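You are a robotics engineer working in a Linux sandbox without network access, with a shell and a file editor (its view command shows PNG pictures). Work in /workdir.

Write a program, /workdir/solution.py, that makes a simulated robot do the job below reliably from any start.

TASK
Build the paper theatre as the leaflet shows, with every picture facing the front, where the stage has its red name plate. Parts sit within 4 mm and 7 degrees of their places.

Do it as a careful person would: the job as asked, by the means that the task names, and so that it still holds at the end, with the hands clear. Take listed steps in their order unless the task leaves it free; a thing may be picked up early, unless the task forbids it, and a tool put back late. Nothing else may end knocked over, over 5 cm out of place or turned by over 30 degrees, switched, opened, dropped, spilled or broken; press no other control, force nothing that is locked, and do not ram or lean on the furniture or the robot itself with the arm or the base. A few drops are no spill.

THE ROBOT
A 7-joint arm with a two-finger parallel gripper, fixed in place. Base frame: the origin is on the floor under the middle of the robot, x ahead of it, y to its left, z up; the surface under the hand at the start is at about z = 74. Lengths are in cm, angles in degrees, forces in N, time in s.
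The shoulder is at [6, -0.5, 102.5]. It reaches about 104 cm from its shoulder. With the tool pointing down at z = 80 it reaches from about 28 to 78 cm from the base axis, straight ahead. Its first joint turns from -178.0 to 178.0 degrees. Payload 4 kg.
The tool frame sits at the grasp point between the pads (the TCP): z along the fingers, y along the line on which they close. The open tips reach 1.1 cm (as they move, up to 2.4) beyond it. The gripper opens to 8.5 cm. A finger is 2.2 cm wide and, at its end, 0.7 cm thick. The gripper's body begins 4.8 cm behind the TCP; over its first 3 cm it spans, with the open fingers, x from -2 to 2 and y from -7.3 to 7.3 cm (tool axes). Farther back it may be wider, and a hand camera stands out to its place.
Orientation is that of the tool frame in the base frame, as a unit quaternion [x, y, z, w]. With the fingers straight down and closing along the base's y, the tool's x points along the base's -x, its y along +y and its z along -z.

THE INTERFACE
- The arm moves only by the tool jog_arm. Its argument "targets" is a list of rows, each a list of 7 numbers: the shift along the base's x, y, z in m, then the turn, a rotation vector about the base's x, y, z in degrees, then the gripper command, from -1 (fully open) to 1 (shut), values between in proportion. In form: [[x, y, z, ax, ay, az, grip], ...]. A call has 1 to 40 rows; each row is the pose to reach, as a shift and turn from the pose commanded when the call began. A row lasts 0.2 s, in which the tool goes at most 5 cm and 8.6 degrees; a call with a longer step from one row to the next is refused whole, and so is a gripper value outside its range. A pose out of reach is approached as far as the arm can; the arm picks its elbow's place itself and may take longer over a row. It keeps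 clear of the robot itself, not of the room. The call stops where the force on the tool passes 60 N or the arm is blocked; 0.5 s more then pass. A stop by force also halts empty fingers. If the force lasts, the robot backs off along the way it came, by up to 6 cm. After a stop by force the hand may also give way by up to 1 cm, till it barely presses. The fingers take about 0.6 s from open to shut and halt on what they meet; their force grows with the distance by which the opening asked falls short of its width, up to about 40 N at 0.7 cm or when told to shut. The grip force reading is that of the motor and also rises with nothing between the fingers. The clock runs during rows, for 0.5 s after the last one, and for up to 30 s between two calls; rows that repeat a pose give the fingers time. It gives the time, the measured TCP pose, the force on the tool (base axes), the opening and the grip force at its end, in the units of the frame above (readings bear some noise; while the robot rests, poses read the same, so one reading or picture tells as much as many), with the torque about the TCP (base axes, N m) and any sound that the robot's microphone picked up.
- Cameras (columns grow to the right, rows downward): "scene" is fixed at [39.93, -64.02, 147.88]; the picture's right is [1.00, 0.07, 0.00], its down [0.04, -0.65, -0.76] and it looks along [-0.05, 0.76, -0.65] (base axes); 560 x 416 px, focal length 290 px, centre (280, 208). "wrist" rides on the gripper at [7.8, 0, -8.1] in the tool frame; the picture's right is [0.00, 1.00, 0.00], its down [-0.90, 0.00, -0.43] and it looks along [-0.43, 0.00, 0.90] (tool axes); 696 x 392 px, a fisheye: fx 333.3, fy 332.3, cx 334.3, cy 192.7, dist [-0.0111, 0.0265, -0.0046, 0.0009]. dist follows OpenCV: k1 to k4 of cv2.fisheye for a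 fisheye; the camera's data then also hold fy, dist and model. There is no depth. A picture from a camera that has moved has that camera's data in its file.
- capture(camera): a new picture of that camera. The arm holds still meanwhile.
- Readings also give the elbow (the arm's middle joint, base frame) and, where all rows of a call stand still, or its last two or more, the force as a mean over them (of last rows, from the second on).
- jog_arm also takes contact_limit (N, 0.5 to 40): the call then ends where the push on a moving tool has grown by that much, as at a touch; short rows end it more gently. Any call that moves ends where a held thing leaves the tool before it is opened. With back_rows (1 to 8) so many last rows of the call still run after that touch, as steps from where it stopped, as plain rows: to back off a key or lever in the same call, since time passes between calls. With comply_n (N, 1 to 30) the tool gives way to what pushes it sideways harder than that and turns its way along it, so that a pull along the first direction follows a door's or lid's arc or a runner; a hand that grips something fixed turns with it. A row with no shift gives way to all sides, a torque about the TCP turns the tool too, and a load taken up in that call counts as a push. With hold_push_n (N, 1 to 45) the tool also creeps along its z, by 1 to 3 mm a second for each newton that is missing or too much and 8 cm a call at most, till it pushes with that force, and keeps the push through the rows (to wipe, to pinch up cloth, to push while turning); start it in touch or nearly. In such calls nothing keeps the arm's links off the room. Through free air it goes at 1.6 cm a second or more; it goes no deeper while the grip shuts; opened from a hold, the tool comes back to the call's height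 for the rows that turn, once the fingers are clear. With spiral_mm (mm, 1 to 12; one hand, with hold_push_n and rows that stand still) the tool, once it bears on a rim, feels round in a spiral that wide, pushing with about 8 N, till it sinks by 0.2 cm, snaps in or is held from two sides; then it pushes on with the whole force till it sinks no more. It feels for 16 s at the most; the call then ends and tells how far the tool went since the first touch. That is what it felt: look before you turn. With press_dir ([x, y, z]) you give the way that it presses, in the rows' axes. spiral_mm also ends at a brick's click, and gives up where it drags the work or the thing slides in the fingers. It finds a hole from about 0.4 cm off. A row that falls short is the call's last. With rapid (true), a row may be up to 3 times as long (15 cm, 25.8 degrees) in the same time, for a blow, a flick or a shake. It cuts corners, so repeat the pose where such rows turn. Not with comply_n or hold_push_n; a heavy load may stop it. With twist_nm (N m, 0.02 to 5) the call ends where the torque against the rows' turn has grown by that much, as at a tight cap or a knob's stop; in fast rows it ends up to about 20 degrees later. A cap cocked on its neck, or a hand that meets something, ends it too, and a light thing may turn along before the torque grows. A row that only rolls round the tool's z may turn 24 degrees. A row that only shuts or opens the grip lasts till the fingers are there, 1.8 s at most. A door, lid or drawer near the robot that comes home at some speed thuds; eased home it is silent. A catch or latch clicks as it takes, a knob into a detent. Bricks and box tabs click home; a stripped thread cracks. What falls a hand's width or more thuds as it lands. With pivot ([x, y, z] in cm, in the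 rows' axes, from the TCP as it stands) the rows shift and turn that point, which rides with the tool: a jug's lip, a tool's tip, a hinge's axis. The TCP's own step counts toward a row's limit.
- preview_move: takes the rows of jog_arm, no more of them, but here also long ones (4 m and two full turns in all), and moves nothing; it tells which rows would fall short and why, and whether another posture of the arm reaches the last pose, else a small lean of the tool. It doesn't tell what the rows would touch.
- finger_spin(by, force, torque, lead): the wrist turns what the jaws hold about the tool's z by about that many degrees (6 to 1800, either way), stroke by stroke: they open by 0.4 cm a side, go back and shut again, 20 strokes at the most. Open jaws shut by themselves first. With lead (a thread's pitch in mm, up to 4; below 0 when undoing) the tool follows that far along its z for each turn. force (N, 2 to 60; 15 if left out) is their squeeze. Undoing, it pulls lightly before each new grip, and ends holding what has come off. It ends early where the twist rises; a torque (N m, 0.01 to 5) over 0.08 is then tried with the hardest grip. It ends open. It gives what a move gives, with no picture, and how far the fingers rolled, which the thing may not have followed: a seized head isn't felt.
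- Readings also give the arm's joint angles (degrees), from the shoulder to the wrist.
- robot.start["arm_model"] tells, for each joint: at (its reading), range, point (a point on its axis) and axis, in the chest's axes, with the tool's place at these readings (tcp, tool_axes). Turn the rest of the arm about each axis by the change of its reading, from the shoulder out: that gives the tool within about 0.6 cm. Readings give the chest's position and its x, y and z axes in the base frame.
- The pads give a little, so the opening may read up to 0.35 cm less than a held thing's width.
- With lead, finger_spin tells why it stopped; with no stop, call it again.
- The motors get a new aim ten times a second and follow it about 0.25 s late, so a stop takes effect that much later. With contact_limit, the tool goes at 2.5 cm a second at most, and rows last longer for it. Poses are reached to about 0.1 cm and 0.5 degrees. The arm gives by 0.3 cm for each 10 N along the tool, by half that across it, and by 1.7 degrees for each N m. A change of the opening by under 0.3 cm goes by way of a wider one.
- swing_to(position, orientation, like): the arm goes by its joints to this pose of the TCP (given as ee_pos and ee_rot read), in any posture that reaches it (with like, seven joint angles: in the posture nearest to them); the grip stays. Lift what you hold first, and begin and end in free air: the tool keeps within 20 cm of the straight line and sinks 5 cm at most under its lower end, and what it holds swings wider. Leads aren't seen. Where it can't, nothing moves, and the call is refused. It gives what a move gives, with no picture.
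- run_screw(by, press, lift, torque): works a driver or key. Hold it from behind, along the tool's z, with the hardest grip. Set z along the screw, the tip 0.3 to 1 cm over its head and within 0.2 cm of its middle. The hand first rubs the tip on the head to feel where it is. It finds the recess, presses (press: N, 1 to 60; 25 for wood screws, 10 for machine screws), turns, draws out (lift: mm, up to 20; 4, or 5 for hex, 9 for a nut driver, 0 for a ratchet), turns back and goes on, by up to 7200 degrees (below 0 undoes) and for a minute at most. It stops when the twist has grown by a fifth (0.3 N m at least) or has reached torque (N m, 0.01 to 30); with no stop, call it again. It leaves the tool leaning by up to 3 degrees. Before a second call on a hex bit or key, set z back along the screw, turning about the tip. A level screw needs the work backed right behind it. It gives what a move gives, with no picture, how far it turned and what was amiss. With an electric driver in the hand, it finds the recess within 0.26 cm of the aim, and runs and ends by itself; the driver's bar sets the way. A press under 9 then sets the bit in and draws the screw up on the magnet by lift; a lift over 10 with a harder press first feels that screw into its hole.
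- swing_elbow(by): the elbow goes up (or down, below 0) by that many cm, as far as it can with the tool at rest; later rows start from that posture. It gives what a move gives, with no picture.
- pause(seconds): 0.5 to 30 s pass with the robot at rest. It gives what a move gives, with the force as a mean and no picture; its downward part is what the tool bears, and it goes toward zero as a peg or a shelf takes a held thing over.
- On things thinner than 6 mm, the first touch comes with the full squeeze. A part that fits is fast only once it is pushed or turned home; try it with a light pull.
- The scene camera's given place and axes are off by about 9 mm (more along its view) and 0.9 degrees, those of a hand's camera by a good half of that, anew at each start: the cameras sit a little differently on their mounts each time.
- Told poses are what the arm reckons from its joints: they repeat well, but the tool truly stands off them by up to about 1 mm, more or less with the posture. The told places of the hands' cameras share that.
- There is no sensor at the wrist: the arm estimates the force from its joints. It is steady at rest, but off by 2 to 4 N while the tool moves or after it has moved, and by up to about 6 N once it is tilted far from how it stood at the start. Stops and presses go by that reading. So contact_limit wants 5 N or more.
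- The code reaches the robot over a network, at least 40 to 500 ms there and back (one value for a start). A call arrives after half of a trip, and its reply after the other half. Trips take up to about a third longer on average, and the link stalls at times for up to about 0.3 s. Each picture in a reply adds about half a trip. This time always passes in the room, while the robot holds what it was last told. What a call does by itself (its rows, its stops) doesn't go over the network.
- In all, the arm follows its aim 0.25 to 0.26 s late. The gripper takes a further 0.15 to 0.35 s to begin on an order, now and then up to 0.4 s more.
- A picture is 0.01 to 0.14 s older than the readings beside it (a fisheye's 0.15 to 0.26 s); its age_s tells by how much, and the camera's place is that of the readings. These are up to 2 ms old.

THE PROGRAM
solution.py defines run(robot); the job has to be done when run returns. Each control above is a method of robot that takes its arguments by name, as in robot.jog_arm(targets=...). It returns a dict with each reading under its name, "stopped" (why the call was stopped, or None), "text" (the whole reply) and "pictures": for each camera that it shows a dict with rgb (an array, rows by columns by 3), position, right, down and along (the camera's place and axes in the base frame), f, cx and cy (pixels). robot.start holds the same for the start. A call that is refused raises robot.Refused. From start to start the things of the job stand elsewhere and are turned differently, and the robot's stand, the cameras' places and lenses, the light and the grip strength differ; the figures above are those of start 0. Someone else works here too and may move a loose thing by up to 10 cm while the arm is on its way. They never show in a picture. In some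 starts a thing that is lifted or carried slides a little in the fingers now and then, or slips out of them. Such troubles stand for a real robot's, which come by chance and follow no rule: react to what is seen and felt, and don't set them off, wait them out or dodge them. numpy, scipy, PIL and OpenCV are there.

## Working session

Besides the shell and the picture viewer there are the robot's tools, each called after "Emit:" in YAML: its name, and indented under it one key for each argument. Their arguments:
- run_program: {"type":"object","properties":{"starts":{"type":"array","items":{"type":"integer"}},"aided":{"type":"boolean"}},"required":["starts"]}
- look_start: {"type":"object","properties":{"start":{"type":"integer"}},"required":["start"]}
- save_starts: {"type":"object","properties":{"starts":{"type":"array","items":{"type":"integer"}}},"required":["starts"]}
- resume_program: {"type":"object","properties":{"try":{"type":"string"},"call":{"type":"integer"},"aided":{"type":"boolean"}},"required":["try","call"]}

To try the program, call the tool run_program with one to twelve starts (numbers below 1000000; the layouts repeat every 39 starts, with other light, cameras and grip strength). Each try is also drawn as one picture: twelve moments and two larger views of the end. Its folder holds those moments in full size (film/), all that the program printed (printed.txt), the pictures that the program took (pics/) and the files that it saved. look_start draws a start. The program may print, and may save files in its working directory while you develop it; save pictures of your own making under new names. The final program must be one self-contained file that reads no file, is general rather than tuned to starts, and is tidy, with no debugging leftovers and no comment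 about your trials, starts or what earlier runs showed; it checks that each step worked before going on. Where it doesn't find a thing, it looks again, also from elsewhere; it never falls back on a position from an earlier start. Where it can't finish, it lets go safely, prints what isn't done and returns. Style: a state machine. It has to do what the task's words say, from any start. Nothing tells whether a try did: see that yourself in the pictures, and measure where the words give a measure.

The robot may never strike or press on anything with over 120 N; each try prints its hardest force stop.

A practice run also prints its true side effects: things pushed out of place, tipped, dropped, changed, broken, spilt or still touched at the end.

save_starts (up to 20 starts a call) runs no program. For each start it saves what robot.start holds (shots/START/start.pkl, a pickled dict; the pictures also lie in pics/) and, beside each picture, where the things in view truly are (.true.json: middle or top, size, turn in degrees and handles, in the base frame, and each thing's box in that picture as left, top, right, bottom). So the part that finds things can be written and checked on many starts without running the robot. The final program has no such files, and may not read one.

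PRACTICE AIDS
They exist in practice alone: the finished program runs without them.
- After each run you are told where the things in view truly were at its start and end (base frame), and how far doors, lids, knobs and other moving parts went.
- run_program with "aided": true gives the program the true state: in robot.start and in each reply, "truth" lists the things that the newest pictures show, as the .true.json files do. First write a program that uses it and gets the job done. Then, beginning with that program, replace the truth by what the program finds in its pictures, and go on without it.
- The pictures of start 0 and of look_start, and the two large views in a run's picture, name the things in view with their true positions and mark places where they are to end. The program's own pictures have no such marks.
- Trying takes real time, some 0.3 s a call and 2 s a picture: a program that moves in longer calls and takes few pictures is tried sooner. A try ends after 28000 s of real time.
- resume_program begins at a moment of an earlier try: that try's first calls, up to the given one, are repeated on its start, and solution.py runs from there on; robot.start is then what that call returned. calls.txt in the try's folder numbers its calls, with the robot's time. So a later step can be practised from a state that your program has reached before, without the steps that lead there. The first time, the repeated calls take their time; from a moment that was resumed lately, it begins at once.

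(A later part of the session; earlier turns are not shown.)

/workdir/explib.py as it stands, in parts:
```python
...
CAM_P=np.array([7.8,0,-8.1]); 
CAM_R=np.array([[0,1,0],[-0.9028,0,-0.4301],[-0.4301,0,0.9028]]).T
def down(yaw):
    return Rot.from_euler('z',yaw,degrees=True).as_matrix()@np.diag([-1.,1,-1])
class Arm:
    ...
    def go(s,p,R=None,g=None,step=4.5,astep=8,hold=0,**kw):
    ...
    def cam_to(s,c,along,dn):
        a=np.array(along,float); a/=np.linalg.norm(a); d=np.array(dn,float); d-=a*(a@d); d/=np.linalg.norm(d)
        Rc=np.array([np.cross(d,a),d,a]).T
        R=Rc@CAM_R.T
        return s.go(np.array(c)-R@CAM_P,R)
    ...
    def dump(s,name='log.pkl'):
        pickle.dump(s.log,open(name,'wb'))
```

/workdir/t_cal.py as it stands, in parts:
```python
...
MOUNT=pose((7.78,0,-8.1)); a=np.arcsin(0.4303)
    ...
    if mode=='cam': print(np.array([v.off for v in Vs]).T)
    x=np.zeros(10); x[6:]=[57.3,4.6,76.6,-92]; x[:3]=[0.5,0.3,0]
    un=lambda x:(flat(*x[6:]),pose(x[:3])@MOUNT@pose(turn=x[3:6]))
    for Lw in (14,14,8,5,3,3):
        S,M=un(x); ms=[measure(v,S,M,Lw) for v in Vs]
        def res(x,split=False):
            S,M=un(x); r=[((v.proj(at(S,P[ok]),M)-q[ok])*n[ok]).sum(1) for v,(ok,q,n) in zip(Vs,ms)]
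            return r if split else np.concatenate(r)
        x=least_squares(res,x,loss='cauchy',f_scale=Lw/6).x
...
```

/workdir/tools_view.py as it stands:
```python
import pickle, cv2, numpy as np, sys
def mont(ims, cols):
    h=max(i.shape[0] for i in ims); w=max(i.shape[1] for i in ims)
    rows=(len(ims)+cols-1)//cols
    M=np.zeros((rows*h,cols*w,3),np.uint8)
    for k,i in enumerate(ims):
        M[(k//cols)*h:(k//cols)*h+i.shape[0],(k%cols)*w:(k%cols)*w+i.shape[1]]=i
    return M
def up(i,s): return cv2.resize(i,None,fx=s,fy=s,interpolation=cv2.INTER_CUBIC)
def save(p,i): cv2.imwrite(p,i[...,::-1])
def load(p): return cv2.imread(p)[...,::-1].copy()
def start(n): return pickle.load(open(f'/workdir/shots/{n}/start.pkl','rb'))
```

```bash
cd /workdir; python3 - <<'EOF'
s=open('t_cal.py').read()
s=s.replace("x[:3]=[0.5,0.3,0]","x[:3]=[-0.6,0.3,0]").replace("for Lw in (14,14,8,5,3,3):","for it,Lw in enumerate((14,14,8,5,3,3,3,3)):\n        if it==6: print(x)")
s=s.replace("return r if split else np.concatenate(r)","return r if split else np.concatenate(r+[np.ones(100)*(x[8]-76.6)*(30 if it<6 else 0)])")
open('t_cal.py','w').write(s)
EOF
python3 t_cal.py
```

```text
[[ 0.018  0.01   0.012  0.034  0.024  0.011  0.031  0.052  0.027  0.017 -0.043  0.032 -0.005]
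 [-0.091 -0.104 -0.124 -0.115 -0.117 -0.121 -0.109 -0.111 -0.128 -0.096 -0.118 -0.149 -0.11 ]
 [-0.01  -0.016 -0.004 -0.024 -0.026 -0.    -0.02   0.018 -0.012 -0.023 -0.016 -0.009 -0.021]]
[ -0.853   0.199   0.067  -0.071   0.077   0.011  57.289   4.444  76.598 -92.224]
cam [ -0.861   0.2     0.111  -0.066   0.077   0.01   57.29    4.444  76.553 -92.223] 0.18341444455940237
[-0.13 -0.14 -0.21 -0.15 -0.26 -0.1  -0.14 -0.09 -0.13  0.02  0.05  0.09 -0.08 -0.03  0.22 -0.28]
[-0.39 -0.18  0.02 -0.21 -0.17 -0.12 -0.07  0.08 -0.37  0.13 -0.13 -0.03 -0.28 -0.28  0.1  -0.16]
[-0.18  0.15  0.08  0.03  0.    0.15 -0.04  0.11  0.15  0.25  0.01  0.25 -0.04 -0.05 -0.14 -0.21]
[ 0.05  0.11  0.22  0.19  0.16  0.05 -0.03 -0.21  0.35  0.18  0.11  0.19 -0.02  0.19  0.18 -0.22]
[ 0.14  0.2   0.19  0.25  0.22  0.13  0.23  0.47  0.33  0.53  0.48  0.37  0.12  0.14  0.09 -0.31]
[ 0.    0.1   0.1   0.16  0.23  0.21  0.28  0.37  0.31  0.05  0.22  0.16 -0.22  0.02  0.2  -0.02]
[-0.14 -0.    0.51  0.1  -0.17 -0.09  0.16 -0.18  0.04  0.08  0.33  0.24 -0.15 -0.12  0.13  0.19]
[-0.28 -0.04 -0.02 -0.07  0.21  0.16  0.1   0.38  0.13  0.05  0.09  0.26 -0.17 -0.12  0.34  0.01]
[ 0.03  0.05 -0.01 -0.01  0.03 -0.09  0.1   0.12  0.19  0.19  0.45  0.28  0.1   0.07 -0.05  0.11]
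[ 0.    0.    0.   -0.16 -0.24 -0.19 -0.22 -0.06  0.19  0.66  0.49  0.66  0.22  0.    0.54  0.11]
[-0.01 -0.23 -0.68 -0.26  0.28 -0.16 -0.15  0.01  0.02  0.2   0.   -0.02 -0.36 -0.39 -0.25 -0.53]
[ 0.62  0.53  0.    0.02  0.54  0.31  0.54  0.51  0.63  0.    0.43  0.36 -0.07  0.11 -0.81 -1.04]
[ 0.    0.    0.    0.   -1.1  -1.2  -1.2  -0.85 -1.   -0.36 -0.34 -0.09 -0.55  0.   -0.37  0.03]
[ -0.897   0.192   0.068   0.013   0.03    0.286  57.265   4.558  76.599 -92.489]
ee [ -0.9     0.192   0.091   0.016   0.031   0.286  57.266   4.558  76.575 -92.488] 0.19104670526694695
[-0.12 -0.08 -0.16 -0.21 -0.19 -0.06 -0.12 -0.11 -0.08  0.12  0.07  0.15 -0.04 -0.06 -0.09 -0.5 ]
[-0.3  -0.05  0.08 -0.17 -0.07 -0.05 -0.01  0.12 -0.31  0.19 -0.07  0.04 -0.2  -0.19 -0.02 -0.19]
[-0.21  0.19  0.1  -0.01  0.06  0.2  -0.02  0.11  0.22  0.3   0.09  0.31  0.02 -0.03 -0.13 -0.11]
[-0.12 -0.08  0.02  0.01 -0.04 -0.15 -0.23 -0.39  0.15  0.01 -0.04  0.06 -0.14  0.03  0.3  -0.18]
[ 0.16  0.23  0.17  0.18  0.21  0.1   0.15  0.37  0.25  0.46  0.35  0.3   0.04  0.15  0.32 -0.18]
[0.11 0.22 0.19 0.24 0.39 0.36 0.4  0.46 0.46 0.31 0.34 0.35 0.05 0.11 0.27 0.13]
[-0.11  0.01  0.54  0.16 -0.14 -0.05  0.2  -0.12  0.07  0.12  0.31  0.23 -0.15 -0.11  0.04  0.11]
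[-0.62 -0.39 -0.36 -0.39 -0.06 -0.15 -0.19  0.18 -0.12 -0.06 -0.14  0.16 -0.24 -0.47  0.23  0.22]
[-0.01  0.07 -0.   -0.02  0.07 -0.03  0.13  0.13  0.25  0.28  0.5   0.34  0.15  0.01  0.04  0.21]
[ 0.    0.    0.   -0.57 -0.79 -0.83 -0.8  -0.58 -0.5  -0.14 -0.16 -0.05 -0.42  0.    0.09 -0.45]
[ 0.52  0.23 -0.02  0.15  0.76  0.37  0.29  0.35  0.47  0.68  0.    0.39  0.04  0.12  0.34 -0.35]
[ 0.25  0.23 -0.4  -0.6   0.26  0.07  0.2  -0.17  0.34  0.    0.24  0.33 -0.05 -0.24 -0.16 -0.03]
[ 0.    0.    0.    0.   -0.61 -0.69 -0.7  -0.38 -0.54  0.07  0.    0.3  -0.2   0.   -0.47 -0.37]
```

```bash
cd /workdir
cat > ex1.py <<'EOF'
import time
def run(robot):
    A=Arm(robot); t0=time.time()
    def shot(tag,cam='wrist'):
        r=robot.capture(camera=cam); r['tag']=tag; A.log.append(r); r['state']={k:v for k,v in A.last.items() if k!='pictures'}
    def look(target,yaw,dist,pitch=0):
        R=down(yaw)@Rot.from_euler('y',pitch,degrees=True).as_matrix()
        c=np.array(target)-R@CAM_R[:,2]*dist+R@CAM_R[:,1]*dist*0.2
        A.go(c-R@CAM_P,R,hold=2)
    T=robot.start['truth']
    A.go([45,0,108],down(-90))
    A.go([39,-36,113],down(-90),hold=1); shot('side open','scene')
    A.go(A.p,g=0.6,hold=3); shot('side 1.7','scene')
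    A.go(A.p,down(-180),hold=1); shot('front 1.7','scene')
    A.go(A.p,g=-1,hold=3); shot('front open','scene')
    A.go([45,-10,108],down(-90))
    spots={'fountain figure':(42,50),'armchair figure':(42,57),'flower urn figure':(42,64),'dancer figure':(52,51),'footlight strip':(52,62),'roof crest':(42,-48),
           'tree wing':[(38,-65),(38,-73)],'column wing':[(50,-42),(50,-50)],'garden backdrop':(52,5),'stage arch':(66,-22)}
    order=['fountain figure','armchair figure','flower urn figure','dancer figure','footlight strip','roof crest','column wing','tree wing','garden backdrop','stage arch']
    spots={'fountain figure':(42,50),'armchair figure':(42,57),'flower urn figure':(42,64),'dancer figure':(51,50),'footlight strip':(52,60),'roof crest':(62,-48),
           'tree wing':[(46,-42),(46,-49)],'column wing':[(46,-55),(46,-60)],'garden backdrop':(52,5),'stage arch':(52,5)}
    for name in order:
        for k,t in enumerate([t for t in T if t['name']==name]):
            top=t['foot_top_z'][1]; h=t['size'][2]; x,y,_=t['centre']; yaw=t['yaw']
            if name=='stage arch': x+=0.1
            A.go([A.p[0],A.p[1],max(A.p[2],98)],g=0.5)
            A.go([x,y,98],down(yaw))
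            A.go([x,y,top+4],hold=2); shot(('pre',name,k))
            A.go([x,y,top+0.9],hold=1)
            A.go(A.p,g=1,hold=4); print(name,A.last['width'],A.last['grip_force'],A.last['ft_force'])
            A.go([x,y,top+4],hold=2); shot(('held',name,k))
            A.go([x,y,92+h if y<0 else 96])
            A.go([39,-40,131],down(-180),hold=1); shot(('scene',name,k),'scene')
            s=spots[name]; s=s[k] if isinstance(s,list) else s
            z0=76.6 if s==(52,5) else 74
            R=Rot.from_euler('y',25,degrees=True).as_matrix()@down(-90)
            foot=np.array([s[0],s[1],z0+0.5]); p=foot-R[:,2]*(h+0.9)
            A.go([45,-20,110],down(-90))
            A.go([p[0],p[1],104],R); A.go(p,R); A.go(p,g=-1,hold=4); A.go(p+[-2,0,8]); 
            c=[s[0]+h/2,s[1],z0]
            look(c,-180,16 if t['size'][0]<10 and h<10 else 19,22); shot(('flat',name,k))
            print(name,'t',time.time()-t0,A.last['clock'],[q for q in A.log[-1]['truth'] if q['name']==name])
            A.go([A.p[0],A.p[1],100]); A.go(A.p,down(-120))
    A.dump()
EOF
cat explib.py ex1.py > solution.py
```

```text
(no output)
```

Emit:
run_program:
  starts: [0]
  aided: true

```text
start 0: the program ran to its end; ended at 416 s after 250 calls; force stops 0; side effects: pt beam on the floor; picture: runs/007_start0/film.png
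truly, at the start (base frame, cm): theatre stage middle [57.3, 4.6, 75.3], turned -92.0 degrees; fountain figure middle [48.1, 33.7, 78.2], turned -89.0 degrees; armchair figure middle [48.0, 40.1, 78.0], turned -89.0 degrees; flower urn figure middle [54.1, 33.8, 78.0], turned -89.0 degrees; dancer figure middle [54.0, 40.2, 78.7], turned -89.0 degrees; footlight strip middle [60.1, 37.1, 76.7], turned -89.0 degrees; garden backdrop middle [65.2, -20.5, 81.2], turned -92.0 degrees; tree wing middle [51.9, -15.0, 81.0], turned -92.0 degrees; tree wing middle [51.6, -25.2, 81.0], turned -92.0 degrees; column wing middle [45.1, -14.2, 81.0], turned -92.0 degrees; column wing middle [44.8, -25.6, 81.0], turned -92.0 degrees; stage arch middle [58.3, -20.3, 81.2], turned -92.0 degrees; roof beam middle [40.5, 32.9, 75.1], turned -13.0 degrees; roof beam middle [42.8, 2.4, 75.1], turned 16.0 degrees; roof crest middle [66.6, 33.0, 77.2], turned -89.0 degrees; figure board middle [56.7, 32.8, 74.9], turned -89.0 degrees
truly, at the end (base frame, cm): theatre stage middle [57.3, 4.6, 75.3], turned -92.0 degrees; fountain figure middle [45.7, 50.6, 74.1], turned -82.0 degrees; flower urn figure middle [45.9, 50.5, 74.5], turned -77.0 degrees; dancer figure middle [46.0, 33.1, 75.5], turned -73.0 degrees; footlight strip middle [48.1, 42.3, 75.3], turned -92.0 degrees; garden backdrop middle [58.3, -47.9, 81.5], turned -98.0 degrees; tree wing middle [45.3, -41.0, 81.3], turned -98.0 degrees; tree wing middle [44.3, -51.1, 81.3], turned -98.0 degrees; column wing middle [44.2, -30.8, 74.8], turned -17.0 degrees; column wing middle [41.4, -60.8, 74.9], turned -155.0 degrees; stage arch middle [51.5, -47.0, 81.5], turned -98.0 degrees; roof beam middle [21.7, 13.5, 0.6], turned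 179.0 degrees; roof beam middle [42.8, 2.4, 75.1], turned 16.0 degrees; roof crest middle [66.6, 27.5, 77.2], turned -88.0 degrees; figure board middle [56.6, 29.4, 74.9], turned -88.0 degrees; leaflet middle [85.2, 2.5, 87.3], turned -82.0 degrees
17.3, 76.5]
elbow: [27.71, -14.89, 135.3]
out of reach, approached as far as the arm can: row 7 (row 7: joint 6 at its end (1 is at the shoulder); short by 3.6 cm and 8.0 degrees)
joints allow a turn about the tool's z of: [250.0, -100.0]
chest position: [-0.02, 0.0, 102.48]
chest axes: [[1.0, 0.0, 0.0], [0.0, 1.0, 0.0], [0.0, 0.0, 1.0]]
go [ 57.78987019   5.         104.        ] clock: 373.3
ee_pos: [56.65, 2.98, 104.41]
ee_rot: [0.694, 0.692, -0.139, -0.143]
ft_force: [0.4, -2.0, 0.2]
moment: [0.26, 0.15, -0.23]
width: 0.0
grip_force: 29.3
joint angles: [1.6, 48.5, -3.0, 37.0, 0.5, 117.4, 85.9]
elbow: [37.51, 0.3, 130.39]
out of reach, approached as far as the arm can: row 7 (row 7: joint 6 at its end (1 is at the shoulder); short by 2.3 cm and 2.0 degrees)
joints allow a turn about the tool's z of: [260.0, -90.0]
chest position: [-0.02, 0.0, 102.48]
chest axes: [[1.0, 0.0001, 0.0], [-0.0001, 1.0, 0.0], [0.0, 0.0, 1.0]]
garden backdrop t 348.870646238327 381.7 [{'name': 'garden backdrop', 'centre': [58.3, -47.9, 81.5], 'size': [19.0, 0.2, 12.8], 'yaw': -98.0, 'tilt': 0, 'foot_top_z': [75.1, 87.8]}]
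stage arch 0.0 31.5 [-0.1, -1.4, -0.4]
go [ 39. -40. 131.] clock: 399.1
ee_pos: [46.34, -32.52, 120.88]
ee_rot: [0.958, 0.288, 0.0, 0.003]
ft_force: [-0.6, -1.7, 0.5]
moment: [0.21, 0.01, -0.03]
width: 0.0
grip_force: 31.6
joint angles: [-38.2, 34.6, 2.5, 27.5, -1.4, 117.7, 73.1]
elbow: [24.42, -15.19, 137.1]
out of reach, approached as far as the arm can: row 7 (row 7: joint 6 at its end (1 is at the shoulder); short by 0.8 cm and 2.0 degrees)
joints allow a turn about the tool's z of: [250.0, -110.0]
chest position: [-0.02, 0.0, 102.48]
chest axes: [[1.0, 0.0, 0.0], [0.0, 1.0, 0.0], [0.0, 0.0, 1.0]]
go [ 57.78987019   5.         104.        ] clock: 403.7
ee_pos: [56.86, 3.22, 104.49]
ee_rot: [0.693, 0.694, -0.139, -0.136]
ft_force: [-0.9, -1.6, 2.4]
moment: [0.35, -0.29, -0.08]
width: 0.0
grip_force: 31.8
joint angles: [0.9, 48.7, -6.7, 36.5, 3.2, 117.4, 84.7]
elbow: [37.59, -0.0, 130.3]
out of reach, approached as far as the arm can: row 7 (row 7: joint 6 at its end (1 is at the shoulder); short by 2.2 cm and 2.0 degrees)
joints allow a turn about the tool's z of: [270.0, -90.0]
chest position: [-0.02, 0.0, 102.48]
chest axes: [[1.0, 0.0001, 0.0], [-0.0001, 1.0, 0.0], [0.0, 0.0, 1.0]]
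stage arch t 369.6080799102783 412.1 [{'name': 'stage arch', 'centre': [51.5, -47.0, 81.5], 'size': [19.6, 0.2, 12.8], 'yaw': -98.0, 'tilt': 0, 'foot_top_z': [75.1, 87.8]}]
```

```bash
cd /workdir; grep -E "^(go|out of|[a-z ]+ (figure|strip|crest|wing|backdrop|arch) |.*stopp|.*thud|.*sound)" runs/007_start0/printed.txt | cut -c1-230 | head -70
```

```text
fountain figure 0.19 33.3 [-0.7, -1.1, 1.6]
go [ 39. -40. 131.] clock: 35.6
out of reach, approached as far as the arm can: row 17 (row 17: joint 6 at its end (1 is at the shoulder); short by 4.4 cm and 5.0 degrees)
go [ 45.29642244  50.         104.        ] clock: 42.0
out of reach, approached as far as the arm can: row 15 (row 15: joint 6 at its end (1 is at the shoulder); short by 4.5 cm and 2.0 degrees)
fountain figure t 41.526845932006836 51.3 [{'name': 'fountain figure', 'centre': [45.4, 50.0, 74.1], 'size': [4.1, 0.2, 6.9], 'yaw': -90.0, 'tilt': 90, 'foot_top_z': [74.0, 74.2]}]
armchair figure 0.19 33.6 [-1.6, -1.6, 0.3]
go [ 39. -40. 131.] clock: 71.9
out of reach, approached as far as the arm can: row 17 (row 17: joint 6 at its end (1 is at the shoulder); short by 1.2 cm and 1.0 degrees)
go [ 45.08511331  57.         104.        ] clock: 78.5
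out of reach, approached as far as the arm can: row 15 (row 15: joint 6 at its end (1 is at the shoulder); short by 2.1 cm and 1.0 degrees)
go [45.08511331 57.         81.11604685] clock: 80.2
out of reach, approached as far as the arm can: row 4 (row 4: joint 4, 6 at its end (1 is at the shoulder); short by 2.1 cm and 0.0 degrees)
go [45.08511331 57.         81.11604685] clock: 82.1
out of reach, approached as far as the arm can: row 1 (row 1: joint 4, 6 at its end (1 is at the shoulder); short by 2.2 cm and 0.0 degrees)
heard: thud
go [43.08511331 57.         89.11604685] clock: 83.6
out of reach, approached as far as the arm can: row 1 (row 1: joint 4, 6 at its end (1 is at the shoulder); short by 3.6 cm and 0.0 degrees)
armchair figure t 74.96146845817566 87.5 [{'name': 'armchair figure', 'centre': [45.9, 49.8, 74.3], 'size': [4.1, 0.2, 6.4], 'yaw': -93.0, 'tilt': 90, 'foot_top_z': [74.2, 74.4]}]
flower urn figure 0.19 34.4 [-1.8, 0.2, 0.9]
go [ 39. -40. 131.] clock: 110.2
out of reach, approached as far as the arm can: row 16 (row 16: joint 6 at its end (1 is at the shoulder); short by 1.8 cm and 2.0 degrees)
go [ 45.04285148  64.         104.        ] clock: 117.0
out of reach, approached as far as the arm can: row 15 (row 15: joint 6 at its end (1 is at the shoulder); short by 3.4 cm and 1.0 degrees)
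go [45.04285148 64.         81.02541607] clock: 118.0
out of reach, approached as far as the arm can: row 2 (row 2: joint 6 at its end (1 is at the shoulder); short by 1.0 cm and 1.0 degrees)
go [45.04285148 64.         81.02541607] clock: 119.4
out of reach, approached as far as the arm can: row 1 (row 1: joint 6 at its end (1 is at the shoulder); short by 1.7 cm and 0.0 degrees)
heard: thud
go [43.04285148 64.         89.02541607] clock: 120.2
out of reach, approached as far as the arm can: row 1 (row 1: joint 6 at its end (1 is at the shoulder); short by 3.9 cm and 0.0 degrees)
flower urn figure t 115.74168014526367 124.0 [{'name': 'flower urn figure', 'centre': [45.6, 49.7, 74.5], 'size': [3.6, 0.2, 6.3], 'yaw': -85.0, 'tilt': 90, 'foot_top_z': [74.4, 74.6]}]
dancer figure 0.19 34.4 [-1.0, -0.9, 1.1]
go [ 39. -40. 131.] clock: 144.7
out of reach, approached as far as the arm can: row 19 (row 19: joint 6 at its end (1 is at the shoulder); short by 0.8 cm and 1.0 degrees)
go [ 54.67677888  50.         104.        ] clock: 151.5
out of reach, approached as far as the arm can: row 12 (row 12: joint 6 at its end (1 is at the shoulder); short by 0.8 cm and 1.0 degrees)
go [54.67677888 50.         82.38487775] clock: 152.9
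out of reach, approached as far as the arm can: row 3 (row 3: joint 6 at its end (1 is at the shoulder); short by 1.1 cm and 1.0 degrees)
go [54.67677888 50.         82.38487775] clock: 154.2
out of reach, approached as far as the arm can: row 1 (row 1: joint 6 at its end (1 is at the shoulder); short by 2.0 cm and 0.0 degrees)
heard: thud
go [52.67677888 50.         90.38487775] clock: 155.0
out of reach, approached as far as the arm can: row 1 (row 1: joint 6 at its end (1 is at the shoulder); short by 2.9 cm and 0.0 degrees)
dancer figure t 161.97399854660034 158.8 [{'name': 'dancer figure', 'centre': [46.9, 39.3, 76.0], 'size': [3.6, 0.2, 7.8], 'yaw': -80.0, 'tilt': 90, 'foot_top_z': [75.9, 76.1]}]
footlight strip 0.19 34.0 [0.3, 0.0, 0.9]
go [ 39. -40. 131.] clock: 179.4
out of reach, approached as far as the arm can: row 17 (row 17: joint 6 at its end (1 is at the shoulder); short by 3.0 cm and 3.0 degrees)
go [ 53.98630583  60.         104.        ] clock: 185.5
out of reach, approached as far as the arm can: row 13 (row 13: joint 6 at its end (1 is at the shoulder); short by 2.9 cm and 1.0 degrees)
go [53.98630583 60.         78.7596466 ] clock: 186.6
out of reach, approached as far as the arm can: row 2 (row 2: joint 6 at its end (1 is at the shoulder); short by 1.1 cm and 1.0 degrees)
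go [53.98630583 60.         78.7596466 ] clock: 187.8
out of reach, approached as far as the arm can: row 1 (row 1: joint 6 at its end (1 is at the shoulder); short by 1.1 cm and 0.0 degrees)
heard: thud
go [51.98630583 60.         86.7596466 ] clock: 188.6
out of reach, approached as far as the arm can: row 1 (row 1: joint 6 at its end (1 is at the shoulder); short by 3.4 cm and 0.0 degrees)
footlight strip t 191.54615187644958 192.4 [{'name': 'footlight strip', 'centre': [48.2, 42.3, 75.3], 'size': [13.2, 0.2, 3.8], 'yaw': -91.0, 'tilt': 90, 'foot_top_z': [74.0, 76.6]}]
roof crest 0.0 32.0 [-1.3, -1.2, 5.0]
go [ 39. -40. 131.] clock: 214.1
out of reach, approached as far as the arm can: row 20 (row 20: joint 6 at its end (1 is at the shoulder); short by 4.0 cm and 4.0 degrees)
go [ 64.40892409 -48.         104.        ] clock: 220.4
out of reach, approached as far as the arm can: row 4 (row 4: joint 6 at its end (1 is at the shoulder); short by 1.0 cm and 1.0 degrees)
go [ 64.40892409 -48.          79.66595439] clock: 222.0
out of reach, approached as far as the arm can: row 1 (row 1: joint 6 at its end (1 is at the shoulder); short by 1.0 cm and 1.0 degrees)
go [ 64.40892409 -48.          79.66595439] clock: 223.5
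out of reach, approached as far as the arm can: row 2 (row 2: joint 6 at its end (1 is at the shoulder); short by 3.0 cm and 0.0 degrees)
go [ 62.40892409 -48.          87.66595439] clock: 225.3
out of reach, approached as far as the arm can: row 1 (row 1: joint 6 at its end (1 is at the shoulder); short by 3.7 cm and 0.0 degrees)
roof crest t 219.38479471206665 228.7 [{'name': 'roof crest', 'centre': [66.6, 27.5, 77.2], 'size': [18.8, 0.2, 4.8], 'yaw': -88.0, 'tilt': 0, 'foot_top_z': [74.8, 79.6]}]
```

View /workdir/runs/007_start0/film.png

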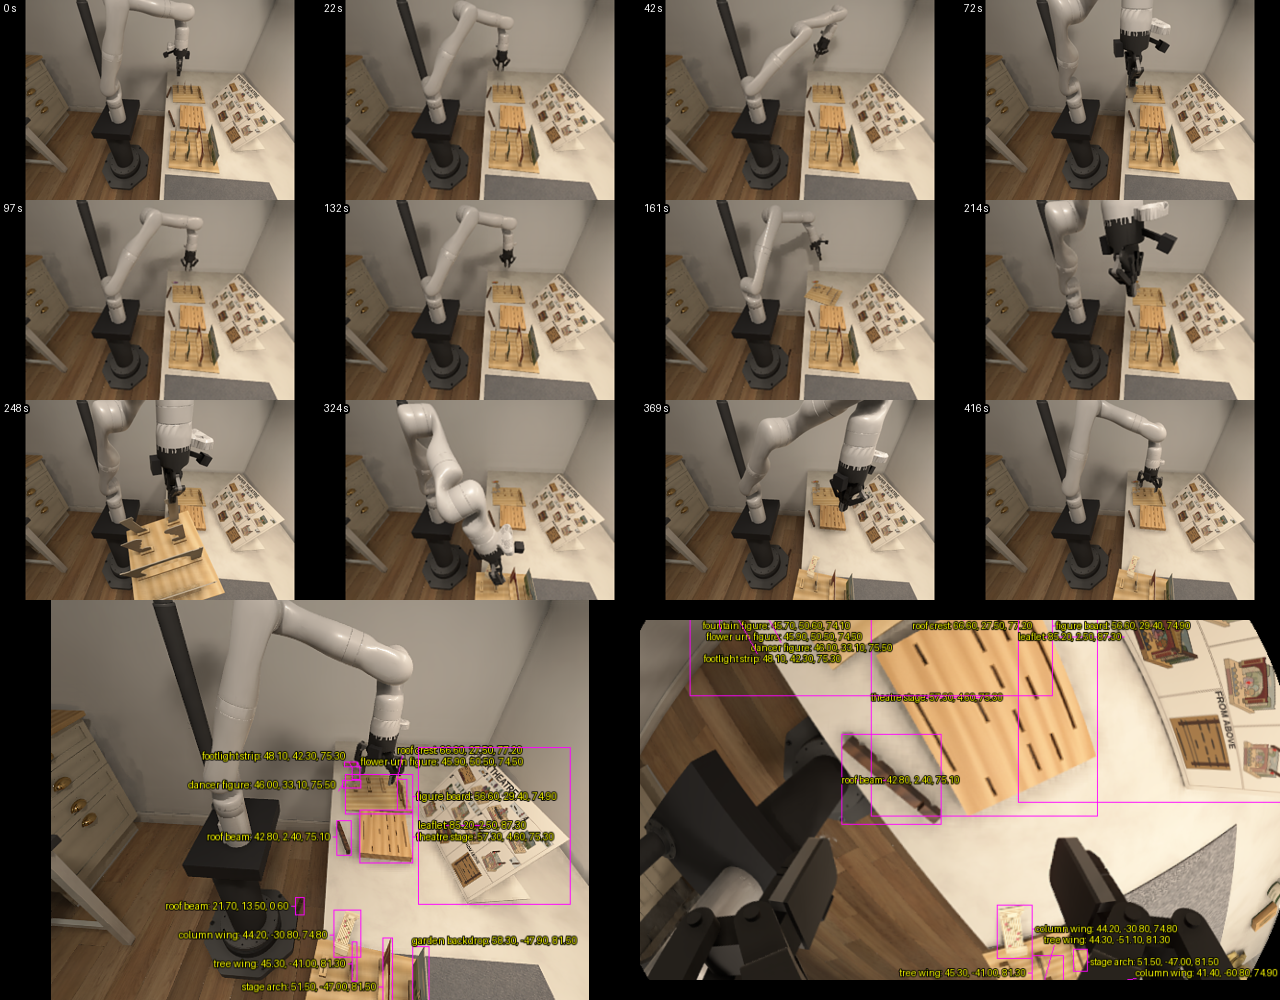

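```bash
cd /workdir; grep -E "^(column|tree)" runs/007_start0/printed.txt | cut -c1-330; python3 -c "
from tools_view import *; from geo import *
L=pickle.load(open('runs/007_start0/log.pkl','rb'))
for r in L:
    if isinstance(r['tag'],tuple) and r['tag'][0] in ('pre','held'):
        s=r['state']; print(r['tag'],s['ee_pos'],s['ee_rot'],s['ft_force'],s['width'],[(t['centre'],t['yaw'],t['tilt']) for t in r['truth'] if t['name']==r['tag'][1] or 'board' in t['name']])
    if r['tag']==('scene','dancer figure',0): pass
save('v/a.png',mont([up(r['pictures']['scene']['rgb'][60:330,170:390],2) for r in L[:4]],4))
D={r['tag']:r for r in L}
save('v/b.png',mont([D[t]['pictures']['wrist']['rgb'] for t in [('pre','fountain figure',0),('held','fountain figure',0),('held','footlight strip',0),('pre','column wing',0),('held','column wing',0),('flat','fountain figure',0)]],3))
"
```

```text
column wing 0.68 38.6 [-1.0, -0.6, 1.9]
column wing t 255.80684900283813 259.4 [{'name': 'column wing', 'centre': [46.6, -34.7, 75.1], 'size': [4.0, 0.2, 12.4], 'yaw': -4.0, 'tilt': 99, 'foot_top_z': [74.0, 76.1]}, {'name': 'column wing', 'centre': [43.6, -54.0, 81.4], 'size': [4.0, 0.2, 12.4], 'yaw': -93.0, 'tilt': 8, 'foot_top_z': [75.0, 87.8]}]
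column wing 0.0 29.6 [-1.6, -1.8, 1.9]
column wing t 278.53303599357605 288.4 [{'name': 'column wing', 'centre': [46.6, -34.7, 75.1], 'size': [4.0, 0.2, 12.4], 'yaw': -4.0, 'tilt': 99, 'foot_top_z': [74.0, 76.1]}, {'name': 'column wing', 'centre': [43.0, -60.5, 77.0], 'size': [4.0, 0.2, 12.4], 'yaw': 88.0, 'tilt': 97, 'foot_top_z': [74.3, 79.7]}]
tree wing 0.0 32.3 [-0.4, -2.0, 0.4]
tree wing t 305.56703758239746 322.6 [{'name': 'tree wing', 'centre': [45.4, -41.2, 81.3], 'size': [5.2, 0.2, 12.4], 'yaw': -88.0, 'tilt': 0, 'foot_top_z': [75.1, 87.4]}, {'name': 'tree wing', 'centre': [46.0, -51.3, 81.3], 'size': [5.2, 0.2, 12.4], 'yaw': -88.0, 'tilt': 2, 'foot_top_z': [75.1, 87.4]}]
tree wing 0.0 29.5 [-1.5, -1.4, 1.8]
tree wing t 327.46552443504333 351.2 [{'name': 'tree wing', 'centre': [46.1, -41.5, 81.3], 'size': [5.2, 0.2, 12.4], 'yaw': -91.0, 'tilt': 6, 'foot_top_z': [75.1, 87.5]}, {'name': 'tree wing', 'centre': [44.4, -51.7, 81.3], 'size': [5.2, 0.2, 12.4], 'yaw': -91.0, 'tilt': 9, 'foot_top_z': [75.0, 87.5]}]
('pre', 'fountain figure', 0) [48.1, 33.68, 85.76] [0.702, 0.712, 0.0, 0.002] [0.1, -3.4, 3.0] 2.17 [([48.1, 33.7, 78.2], -89.0, 0), ([56.7, 32.8, 74.9], -89.0, 0)]
('held', 'fountain figure', 0) [48.08, 33.7, 85.72] [0.699, 0.715, 0.0, 0.002] [-0.9, -3.4, 0.9] 0.19 [([48.1, 33.7, 81.3], -89.0, 0), ([56.6, 32.8, 74.9], -89.0, 0)]
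('pre', 'armchair figure', 0) [48.02, 40.06, 85.19] [0.7, 0.714, 0.0, 0.004] [-1.7, -1.2, 2.9] 2.11 [([48.0, 40.1, 78.0], -89.0, 0), ([56.6, 32.8, 74.9], -89.0, 0)]
('held', 'armchair figure', 0) [48.0, 40.02, 85.23] [0.7, 0.714, 0.0, 0.004] [-0.2, -0.9, 0.5] 0.19 [([48.0, 40.0, 81.1], -89.0, 0), ([56.6, 32.8, 74.9], -89.0, 0)]
('pre', 'flower urn figure', 0) [54.08, 33.84, 85.08] [0.7, 0.714, 0.002, 0.004] [-0.6, -1.1, 0.1] 2.11 [([54.1, 33.8, 78.0], -89.0, 0), ([56.6, 32.8, 74.9], -89.0, 0)]
('held', 'flower urn figure', 0) [54.12, 33.78, 85.07] [0.7, 0.714, 0.003, 0.004] [-0.5, -1.9, 0.4] 0.19 [([54.1, 33.8, 81.1], -89.0, 0), ([56.7, 32.8, 74.9], -89.0, 0)]
('pre', 'dancer figure', 0) [53.93, 40.03, 86.52] [0.838, 0.538, 0.083, -0.026] [0.0, -1.9, 4.1] 2.11 [([54.0, 40.1, 78.7], -89.0, 0), ([56.7, 32.8, 74.9], -89.0, 0)]
('held', 'dancer figure', 0) [53.96, 40.06, 86.6] [0.838, 0.538, 0.084, -0.025] [0.4, -2.4, 0.7] 0.19 [([54.2, 40.0, 81.9], -115.0, 3), ([53.2, 32.0, 74.9], -115.0, 0)]
('pre', 'footlight strip', 0) [60.06, 37.15, 82.49] [0.7, 0.714, 0.0, 0.001] [-1.3, -1.7, 2.0] 2.11 [([58.2, 34.3, 76.7], -115.0, 0), ([53.2, 32.0, 74.9], -115.0, 0)]
('held', 'footlight strip', 0) [60.08, 37.15, 82.55] [0.7, 0.714, -0.001, 0.0] [-1.4, -1.6, 1.8] 0.19 [([60.2, 33.8, 79.8], -89.0, 0), ([56.7, 29.4, 74.9], -88.0, 0)]
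('pre', 'roof crest', 0) [66.54, 32.92, 83.47] [0.853, 0.513, 0.094, -0.026] [0.1, -1.3, 2.0] 2.17 [([66.7, 27.5, 77.2], -88.0, 0), ([56.7, 29.4, 74.9], -88.0, 0)]
('held', 'roof crest', 0) [66.52, 32.99, 83.53] [0.853, 0.513, 0.094, -0.026] [0.6, -3.6, -0.9] 0.0 [([66.6, 27.5, 77.2], -88.0, 0), ([56.6, 29.4, 74.9], -88.0, 0)]
('pre', 'column wing', 0) [44.94, -14.05, 91.03] [0.835, 0.544, 0.076, -0.013] [0.2, -0.8, 0.5] 2.17 [([45.1, -14.2, 81.0], -92.0, 0), ([44.8, -25.6, 81.0], -92.0, 0), ([55.1, -20.2, 74.9], -92.0, 0)]
('held', 'column wing', 0) [45.08, -14.11, 90.99] [0.828, 0.555, 0.078, -0.02] [-0.7, 0.5, -2.1] 0.43 [([45.7, -13.3, 84.0], -106.0, 11), ([42.9, -24.1, 82.0], -105.0, 11), ([54.7, -20.3, 77.1], -105.0, 10)]
('pre', 'column wing', 1) [44.81, -25.58, 91.09] [0.719, 0.695, 0.0, -0.001] [-0.5, -2.8, 1.1] 2.11 [([46.6, -34.7, 75.1], -4.0, 99), ([43.5, -54.0, 81.4], -93.0, 8), ([53.8, -47.9, 75.2], -92.0, 0)]
('held', 'column wing', 1) [44.78, -25.59, 91.1] [0.718, 0.696, 0.001, -0.001] [-0.4, -2.8, 0.6] 0.0 [([46.6, -34.7, 75.1], -4.0, 99), ([43.5, -54.0, 81.4], -93.0, 8), ([53.8, -47.9, 75.2], -92.0, 0)]
('pre', 'tree wing', 0) [51.77, -14.88, 91.0] [0.914, 0.38, 0.136, -0.032] [1.1, -1.7, 0.3] 2.17 [([50.5, -41.8, 81.5], -92.0, 10), ([53.8, -47.9, 75.2], -92.0, 0)]
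('held', 'tree wing', 0) [51.83, -14.87, 91.0] [0.914, 0.38, 0.136, -0.032] [-0.2, -1.2, 0.4] 0.0 [([50.5, -41.8, 81.5], -92.0, 10), ([53.8, -47.9, 75.2], -92.0, 0)]
('pre', 'tree wing', 1) [51.62, -25.16, 91.16] [0.721, 0.693, -0.001, 0.002] [-1.2, -2.0, 1.7] 2.11 [([45.4, -41.2, 81.3], -88.0, 0), ([46.0, -51.3, 81.3], -88.0, 2), ([49.0, -46.1, 75.2], -88.0, 0)]
('held', 'tree wing', 1) [51.63, -25.15, 91.21] [0.721, 0.693, -0.001, 0.002] [-0.7, -2.9, -1.1] 0.0 [([45.4, -41.2, 81.3], -88.0, 0), ([49.0, -46.1, 75.2], -88.0, 0)]
('pre', 'garden backdrop', 0) [65.15, -20.51, 91.43] [0.719, 0.695, -0.001, -0.001] [-1.7, -1.2, 0.1] 2.11 [([58.3, -47.9, 81.5], -98.0, 0), ([48.2, -46.5, 75.2], -98.0, 0)]
('held', 'garden backdrop', 0) [65.18, -20.55, 91.51] [0.719, 0.695, -0.001, -0.001] [-0.8, -2.2, 0.7] 0.0 [([58.3, -47.9, 81.5], -98.0, 0), ([48.2, -46.5, 75.2], -98.0, 0)]
('pre', 'stage arch', 0) [58.44, -20.3, 91.55] [0.719, 0.695, -0.001, 0.003] [-2.8, -1.5, -0.5] 2.08 [([51.5, -47.0, 81.5], -98.0, 0), ([48.2, -46.5, 75.2], -98.0, 0)]
('held', 'stage arch', 0) [58.42, -20.31, 91.61] [0.719, 0.695, 0.0, 0.004] [-2.0, -0.4, -0.3] 0.0 [([51.5, -47.0, 81.5], -98.0, 0), ([48.2, -46.5, 75.2], -98.0, 0)]
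```

View /workdir/v/a.png

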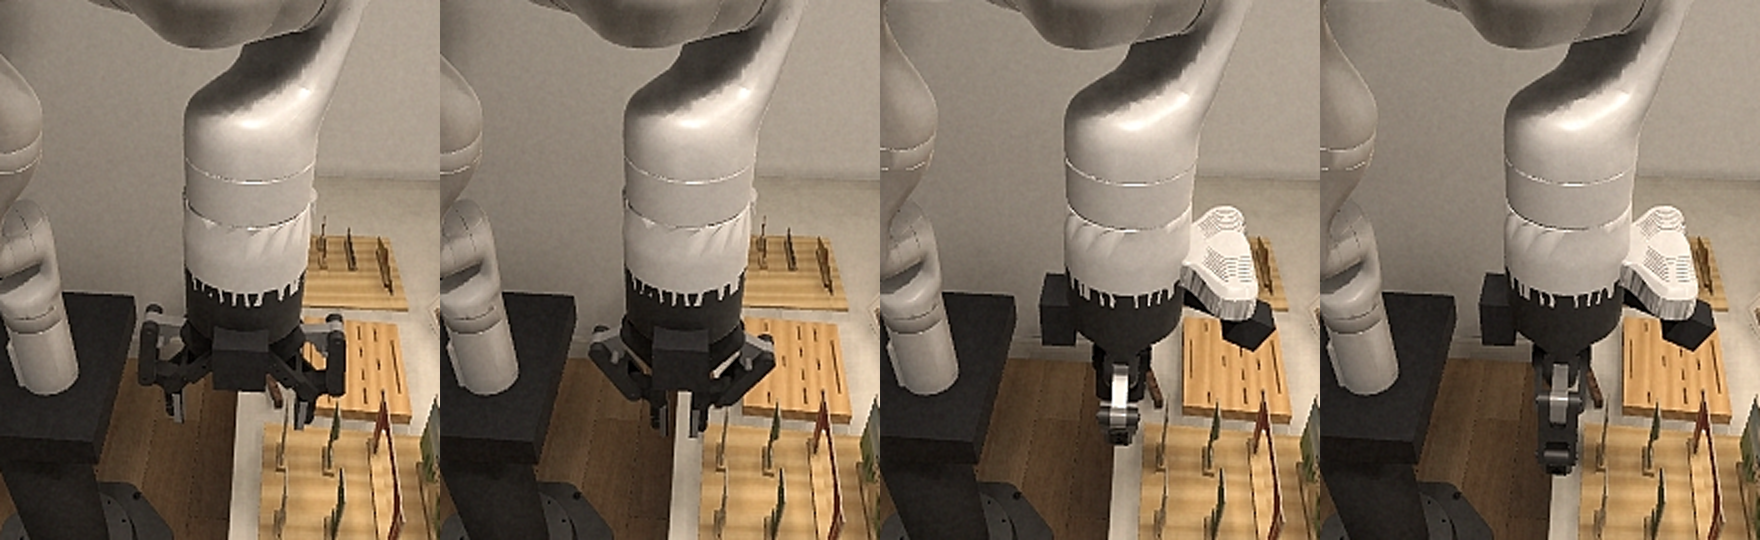

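View /workdir/v/b.png

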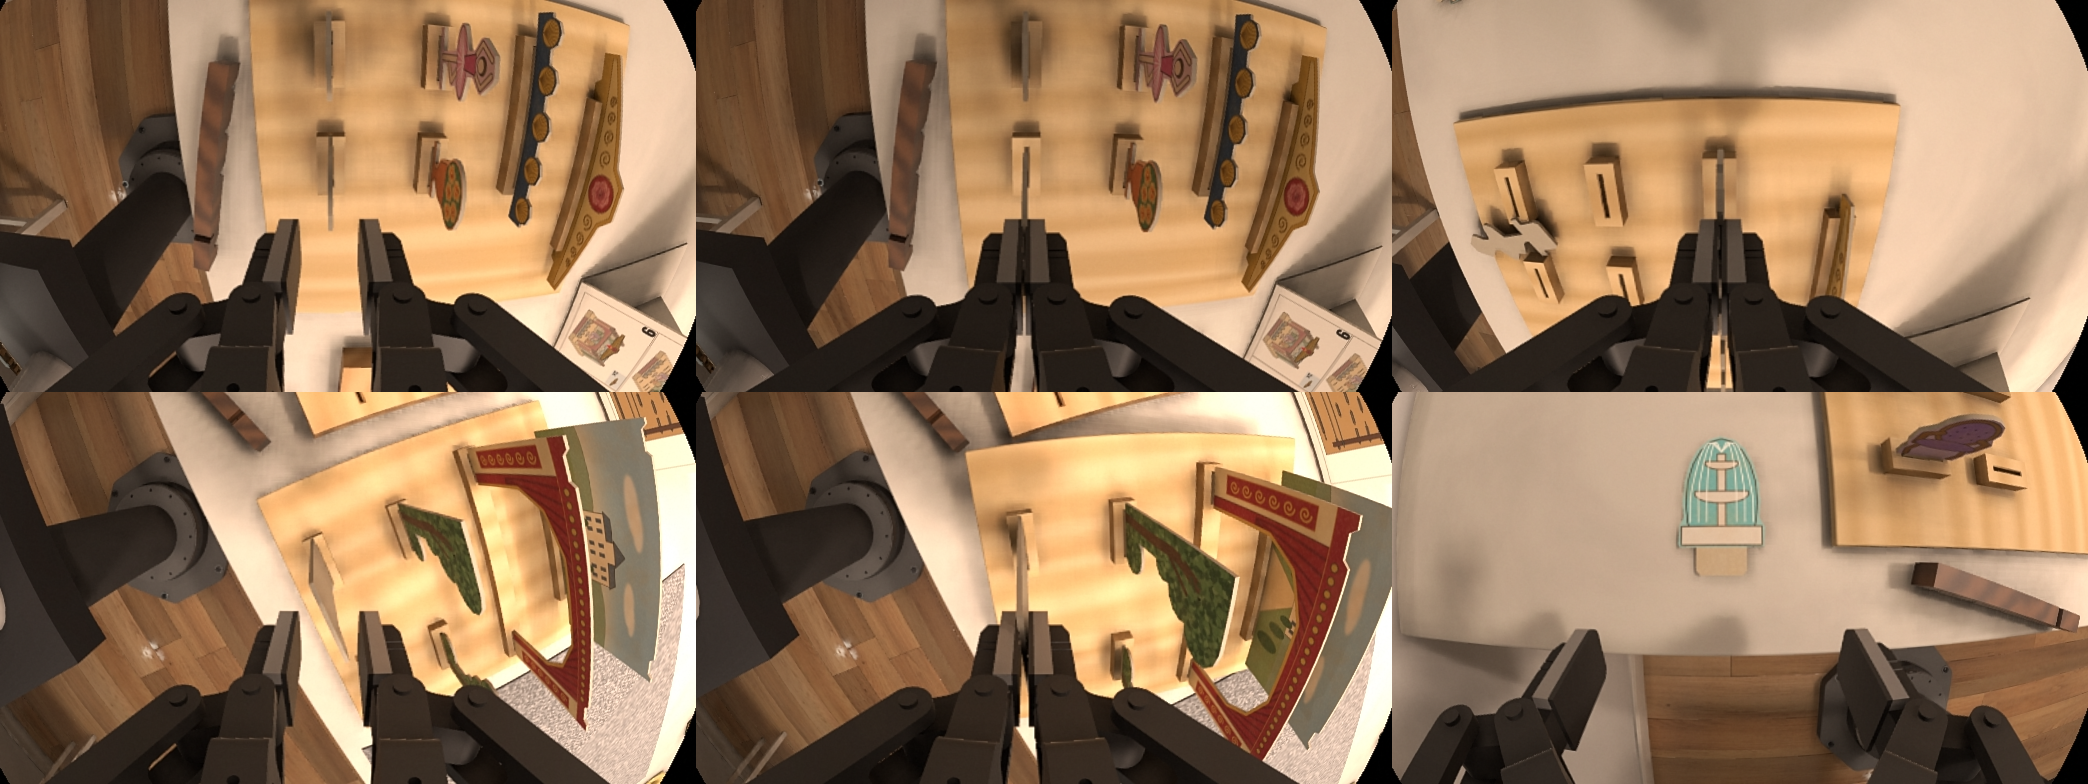

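```bash
cd /workdir
cat > ex1.py <<'EOF'
def run(robot):
    A=Arm(robot)
    def shot(tag,cam='wrist'):
        r=robot.capture(camera=cam); r['tag']=tag; A.log.append(r); r['state']={k:v for k,v in A.last.items() if k!='pictures'}
    def look(target,yaw,dist,pitch=0):
        R=down(yaw)@Rot.from_euler('y',pitch,degrees=True).as_matrix()
        c=np.array(target)-R@CAM_R[:,2]*dist+R@CAM_R[:,1]*dist*0.2
        A.go(c-R@CAM_P,R,hold=2)
    T=robot.start['truth']
    A.go([45,10,104],down(-90))
    spots={'fountain figure':(39.5,48),'armchair figure':(39.5,53),'flower urn figure':(39.5,58),'dancer figure':(48,49),'footlight strip':(39,-45),'roof crest':(44,-45),
           'tree wing':(50,-39),'column wing':(50,-46),'stage arch':(51,4.6)}
    for name in spots:
        t=[t for t in T if t['name']==name][0]
        top=t['foot_top_z'][1]; h=t['size'][2]; x,y,_=t['centre']; yaw=t['yaw']
        if name=='stage arch': x+=0.1
        A.go([x,y,97],down(yaw),g=0.5)
        A.go([x,y,top+0.9],down(yaw),hold=1)
        A.go(A.p,g=1,hold=4)
        A.go([x,y,top+4],hold=2); shot(('held',name))
        A.go([x,y,92+h])
        s=spots[name]
        z0=76.6 if name=='stage arch' else 74.3 if s[1]<0 else 74
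        R=Rot.from_euler('y',9,degrees=True).as_matrix()@down(-90)
        foot=np.array([s[0],s[1],z0+0.2]); p=foot-R[:,2]*(h+0.9)
        A.go([p[0],p[1],92+h],down(-90)); A.go(p,R); A.go(p,g=-1,hold=4); A.go(p+[-1,0,8],down(-90))
        c=[s[0]+h/2,s[1],z0]
        look(c,-180,16 if t['size'][0]<10 and h<10 else 20 if name!='stage arch' else 24,22); shot(('flat',name))
        print(name,[q for q in A.log[-1]['truth'] if q['name']==name])
        A.go([A.p[0],A.p[1],98],down(-180))
    A.go([50,-10,98],down(-90))
    A.go([55,-18,98],down(-10-20))
    A.cam_to([48,-20,98],[17,0,-14],[1,-0.6,1]); A.go(A.p,hold=2); shot(('stand','backdrop'))
    A.dump()
EOF
cat explib.py ex1.py > solution.py
```

```text
(no output)
```

Emit:
run_program:
  starts: [0]
  aided: true

```text
start 0: the program ran to its end; ended at 217 s after 123 calls; force stops 0; side effects: none; picture: runs/008_start0/film.png
truly, at the start (base frame, cm): theatre stage middle [57.3, 4.6, 75.3], turned -92.0 degrees; fountain figure middle [48.1, 33.7, 78.2], turned -89.0 degrees; armchair figure middle [48.0, 40.1, 78.0], turned -89.0 degrees; flower urn figure middle [54.1, 33.8, 78.0], turned -89.0 degrees; dancer figure middle [54.0, 40.2, 78.7], turned -89.0 degrees; footlight strip middle [60.1, 37.1, 76.7], turned -89.0 degrees; garden backdrop middle [65.2, -20.5, 81.2], turned -92.0 degrees; tree wing middle [51.9, -15.0, 81.0], turned -92.0 degrees; tree wing middle [51.6, -25.2, 81.0], turned -92.0 degrees; column wing middle [45.1, -14.2, 81.0], turned -92.0 degrees; column wing middle [44.8, -25.6, 81.0], turned -92.0 degrees; stage arch middle [58.3, -20.3, 81.2], turned -92.0 degrees; roof beam middle [40.5, 32.9, 75.1], turned -13.0 degrees; roof beam middle [42.8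, 2.4, 75.1], turned 16.0 degrees; roof crest middle [66.6, 33.0, 77.2], turned -89.0 degrees; figure board middle [56.7, 32.8, 74.9], turned -89.0 degrees
truly, at the end (base frame, cm): theatre stage middle [57.3, 4.6, 75.3], turned -92.0 degrees; armchair figure middle [42.7, 52.9, 74.1], turned -90.0 degrees; footlight strip middle [40.8, -45.1, 74.4], turned -90.0 degrees; garden backdrop middle [65.0, -20.5, 81.2], turned -92.0 degrees; tree wing middle [56.9, -39.0, 74.4], turned -90.0 degrees; tree wing middle [51.5, -25.2, 81.0], turned -92.0 degrees; column wing middle [56.7, -46.1, 74.4], turned -90.0 degrees; column wing middle [44.6, -25.5, 81.0], turned -92.0 degrees; stage arch middle [57.7, 4.6, 76.7], turned -90.0 degrees; roof beam middle [42.8, 2.4, 75.1], turned 16.0 degrees; roof crest middle [46.6, -45.2, 74.4], turned -90.0 degrees; scenery board middle [55.0, -20.2, 74.9], turned -92.0 degrees; leaflet middle [85.2, 2.5, 87.3], turned -82.0 degrees
fountain figure [{'name': 'fountain figure', 'centre': [42.8, 48.0, 74.1], 'size': [4.1, 0.2, 6.9], 'yaw': -90.0, 'tilt': 90, 'foot_top_z': [74.0, 74.2]}]
armchair figure [{'name': 'armchair figure', 'centre': [42.7, 52.9, 74.1], 'size': [4.1, 0.2, 6.4], 'yaw': -90.0, 'tilt': 90, 'foot_top_z': [74.0, 74.2]}]
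flower urn figure [{'name': 'flower urn figure', 'centre': [42.5, 58.1, 74.1], 'size': [3.6, 0.2, 6.3], 'yaw': -90.0, 'tilt': 90, 'foot_top_z': [74.0, 74.2]}]
dancer figure [{'name': 'dancer figure', 'centre': [52.0, 48.9, 74.1], 'size': [3.6, 0.2, 7.8], 'yaw': -90.0, 'tilt': 90, 'foot_top_z': [74.0, 74.2]}]
footlight strip [{'name': 'footlight strip', 'centre': [40.8, -45.1, 74.4], 'size': [13.2, 0.2, 3.8], 'yaw': -90.0, 'tilt': 90, 'foot_top_z': [74.3, 74.5]}]
roof crest [{'name': 'roof crest', 'centre': [46.6, -45.2, 74.4], 'size': [18.8, 0.2, 4.8], 'yaw': -90.0, 'tilt': 90, 'foot_top_z': [74.3, 74.5]}]
tree wing [{'name': 'tree wing', 'centre': [56.9, -39.0, 74.4], 'size': [5.2, 0.2, 12.4], 'yaw': -90.0, 'tilt': 90, 'foot_top_z': [74.3, 74.5]}, {'name': 'tree wing', 'centre': [51.6, -25.2, 81.0], 'size': [5.2, 0.2, 12.4], 'yaw': -92.0, 'tilt': 0, 'foot_top_z': [74.8, 87.1]}]
column wing [{'name': 'column wing', 'centre': [56.7, -46.1, 74.4], 'size': [4.0, 0.2, 12.4], 'yaw': -90.0, 'tilt': 90, 'foot_top_z': [74.3, 74.5]}, {'name': 'column wing', 'centre': [44.7, -25.6, 81.0], 'size': [4.0, 0.2, 12.4], 'yaw': -92.0, 'tilt': 0, 'foot_top_z': [74.8, 87.1]}]
stage arch [{'name': 'stage arch', 'centre': [57.7, 4.6, 76.7], 'size': [19.6, 0.2, 12.8], 'yaw': -90.0, 'tilt': 90, 'foot_top_z': [76.6, 76.8]}]
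```

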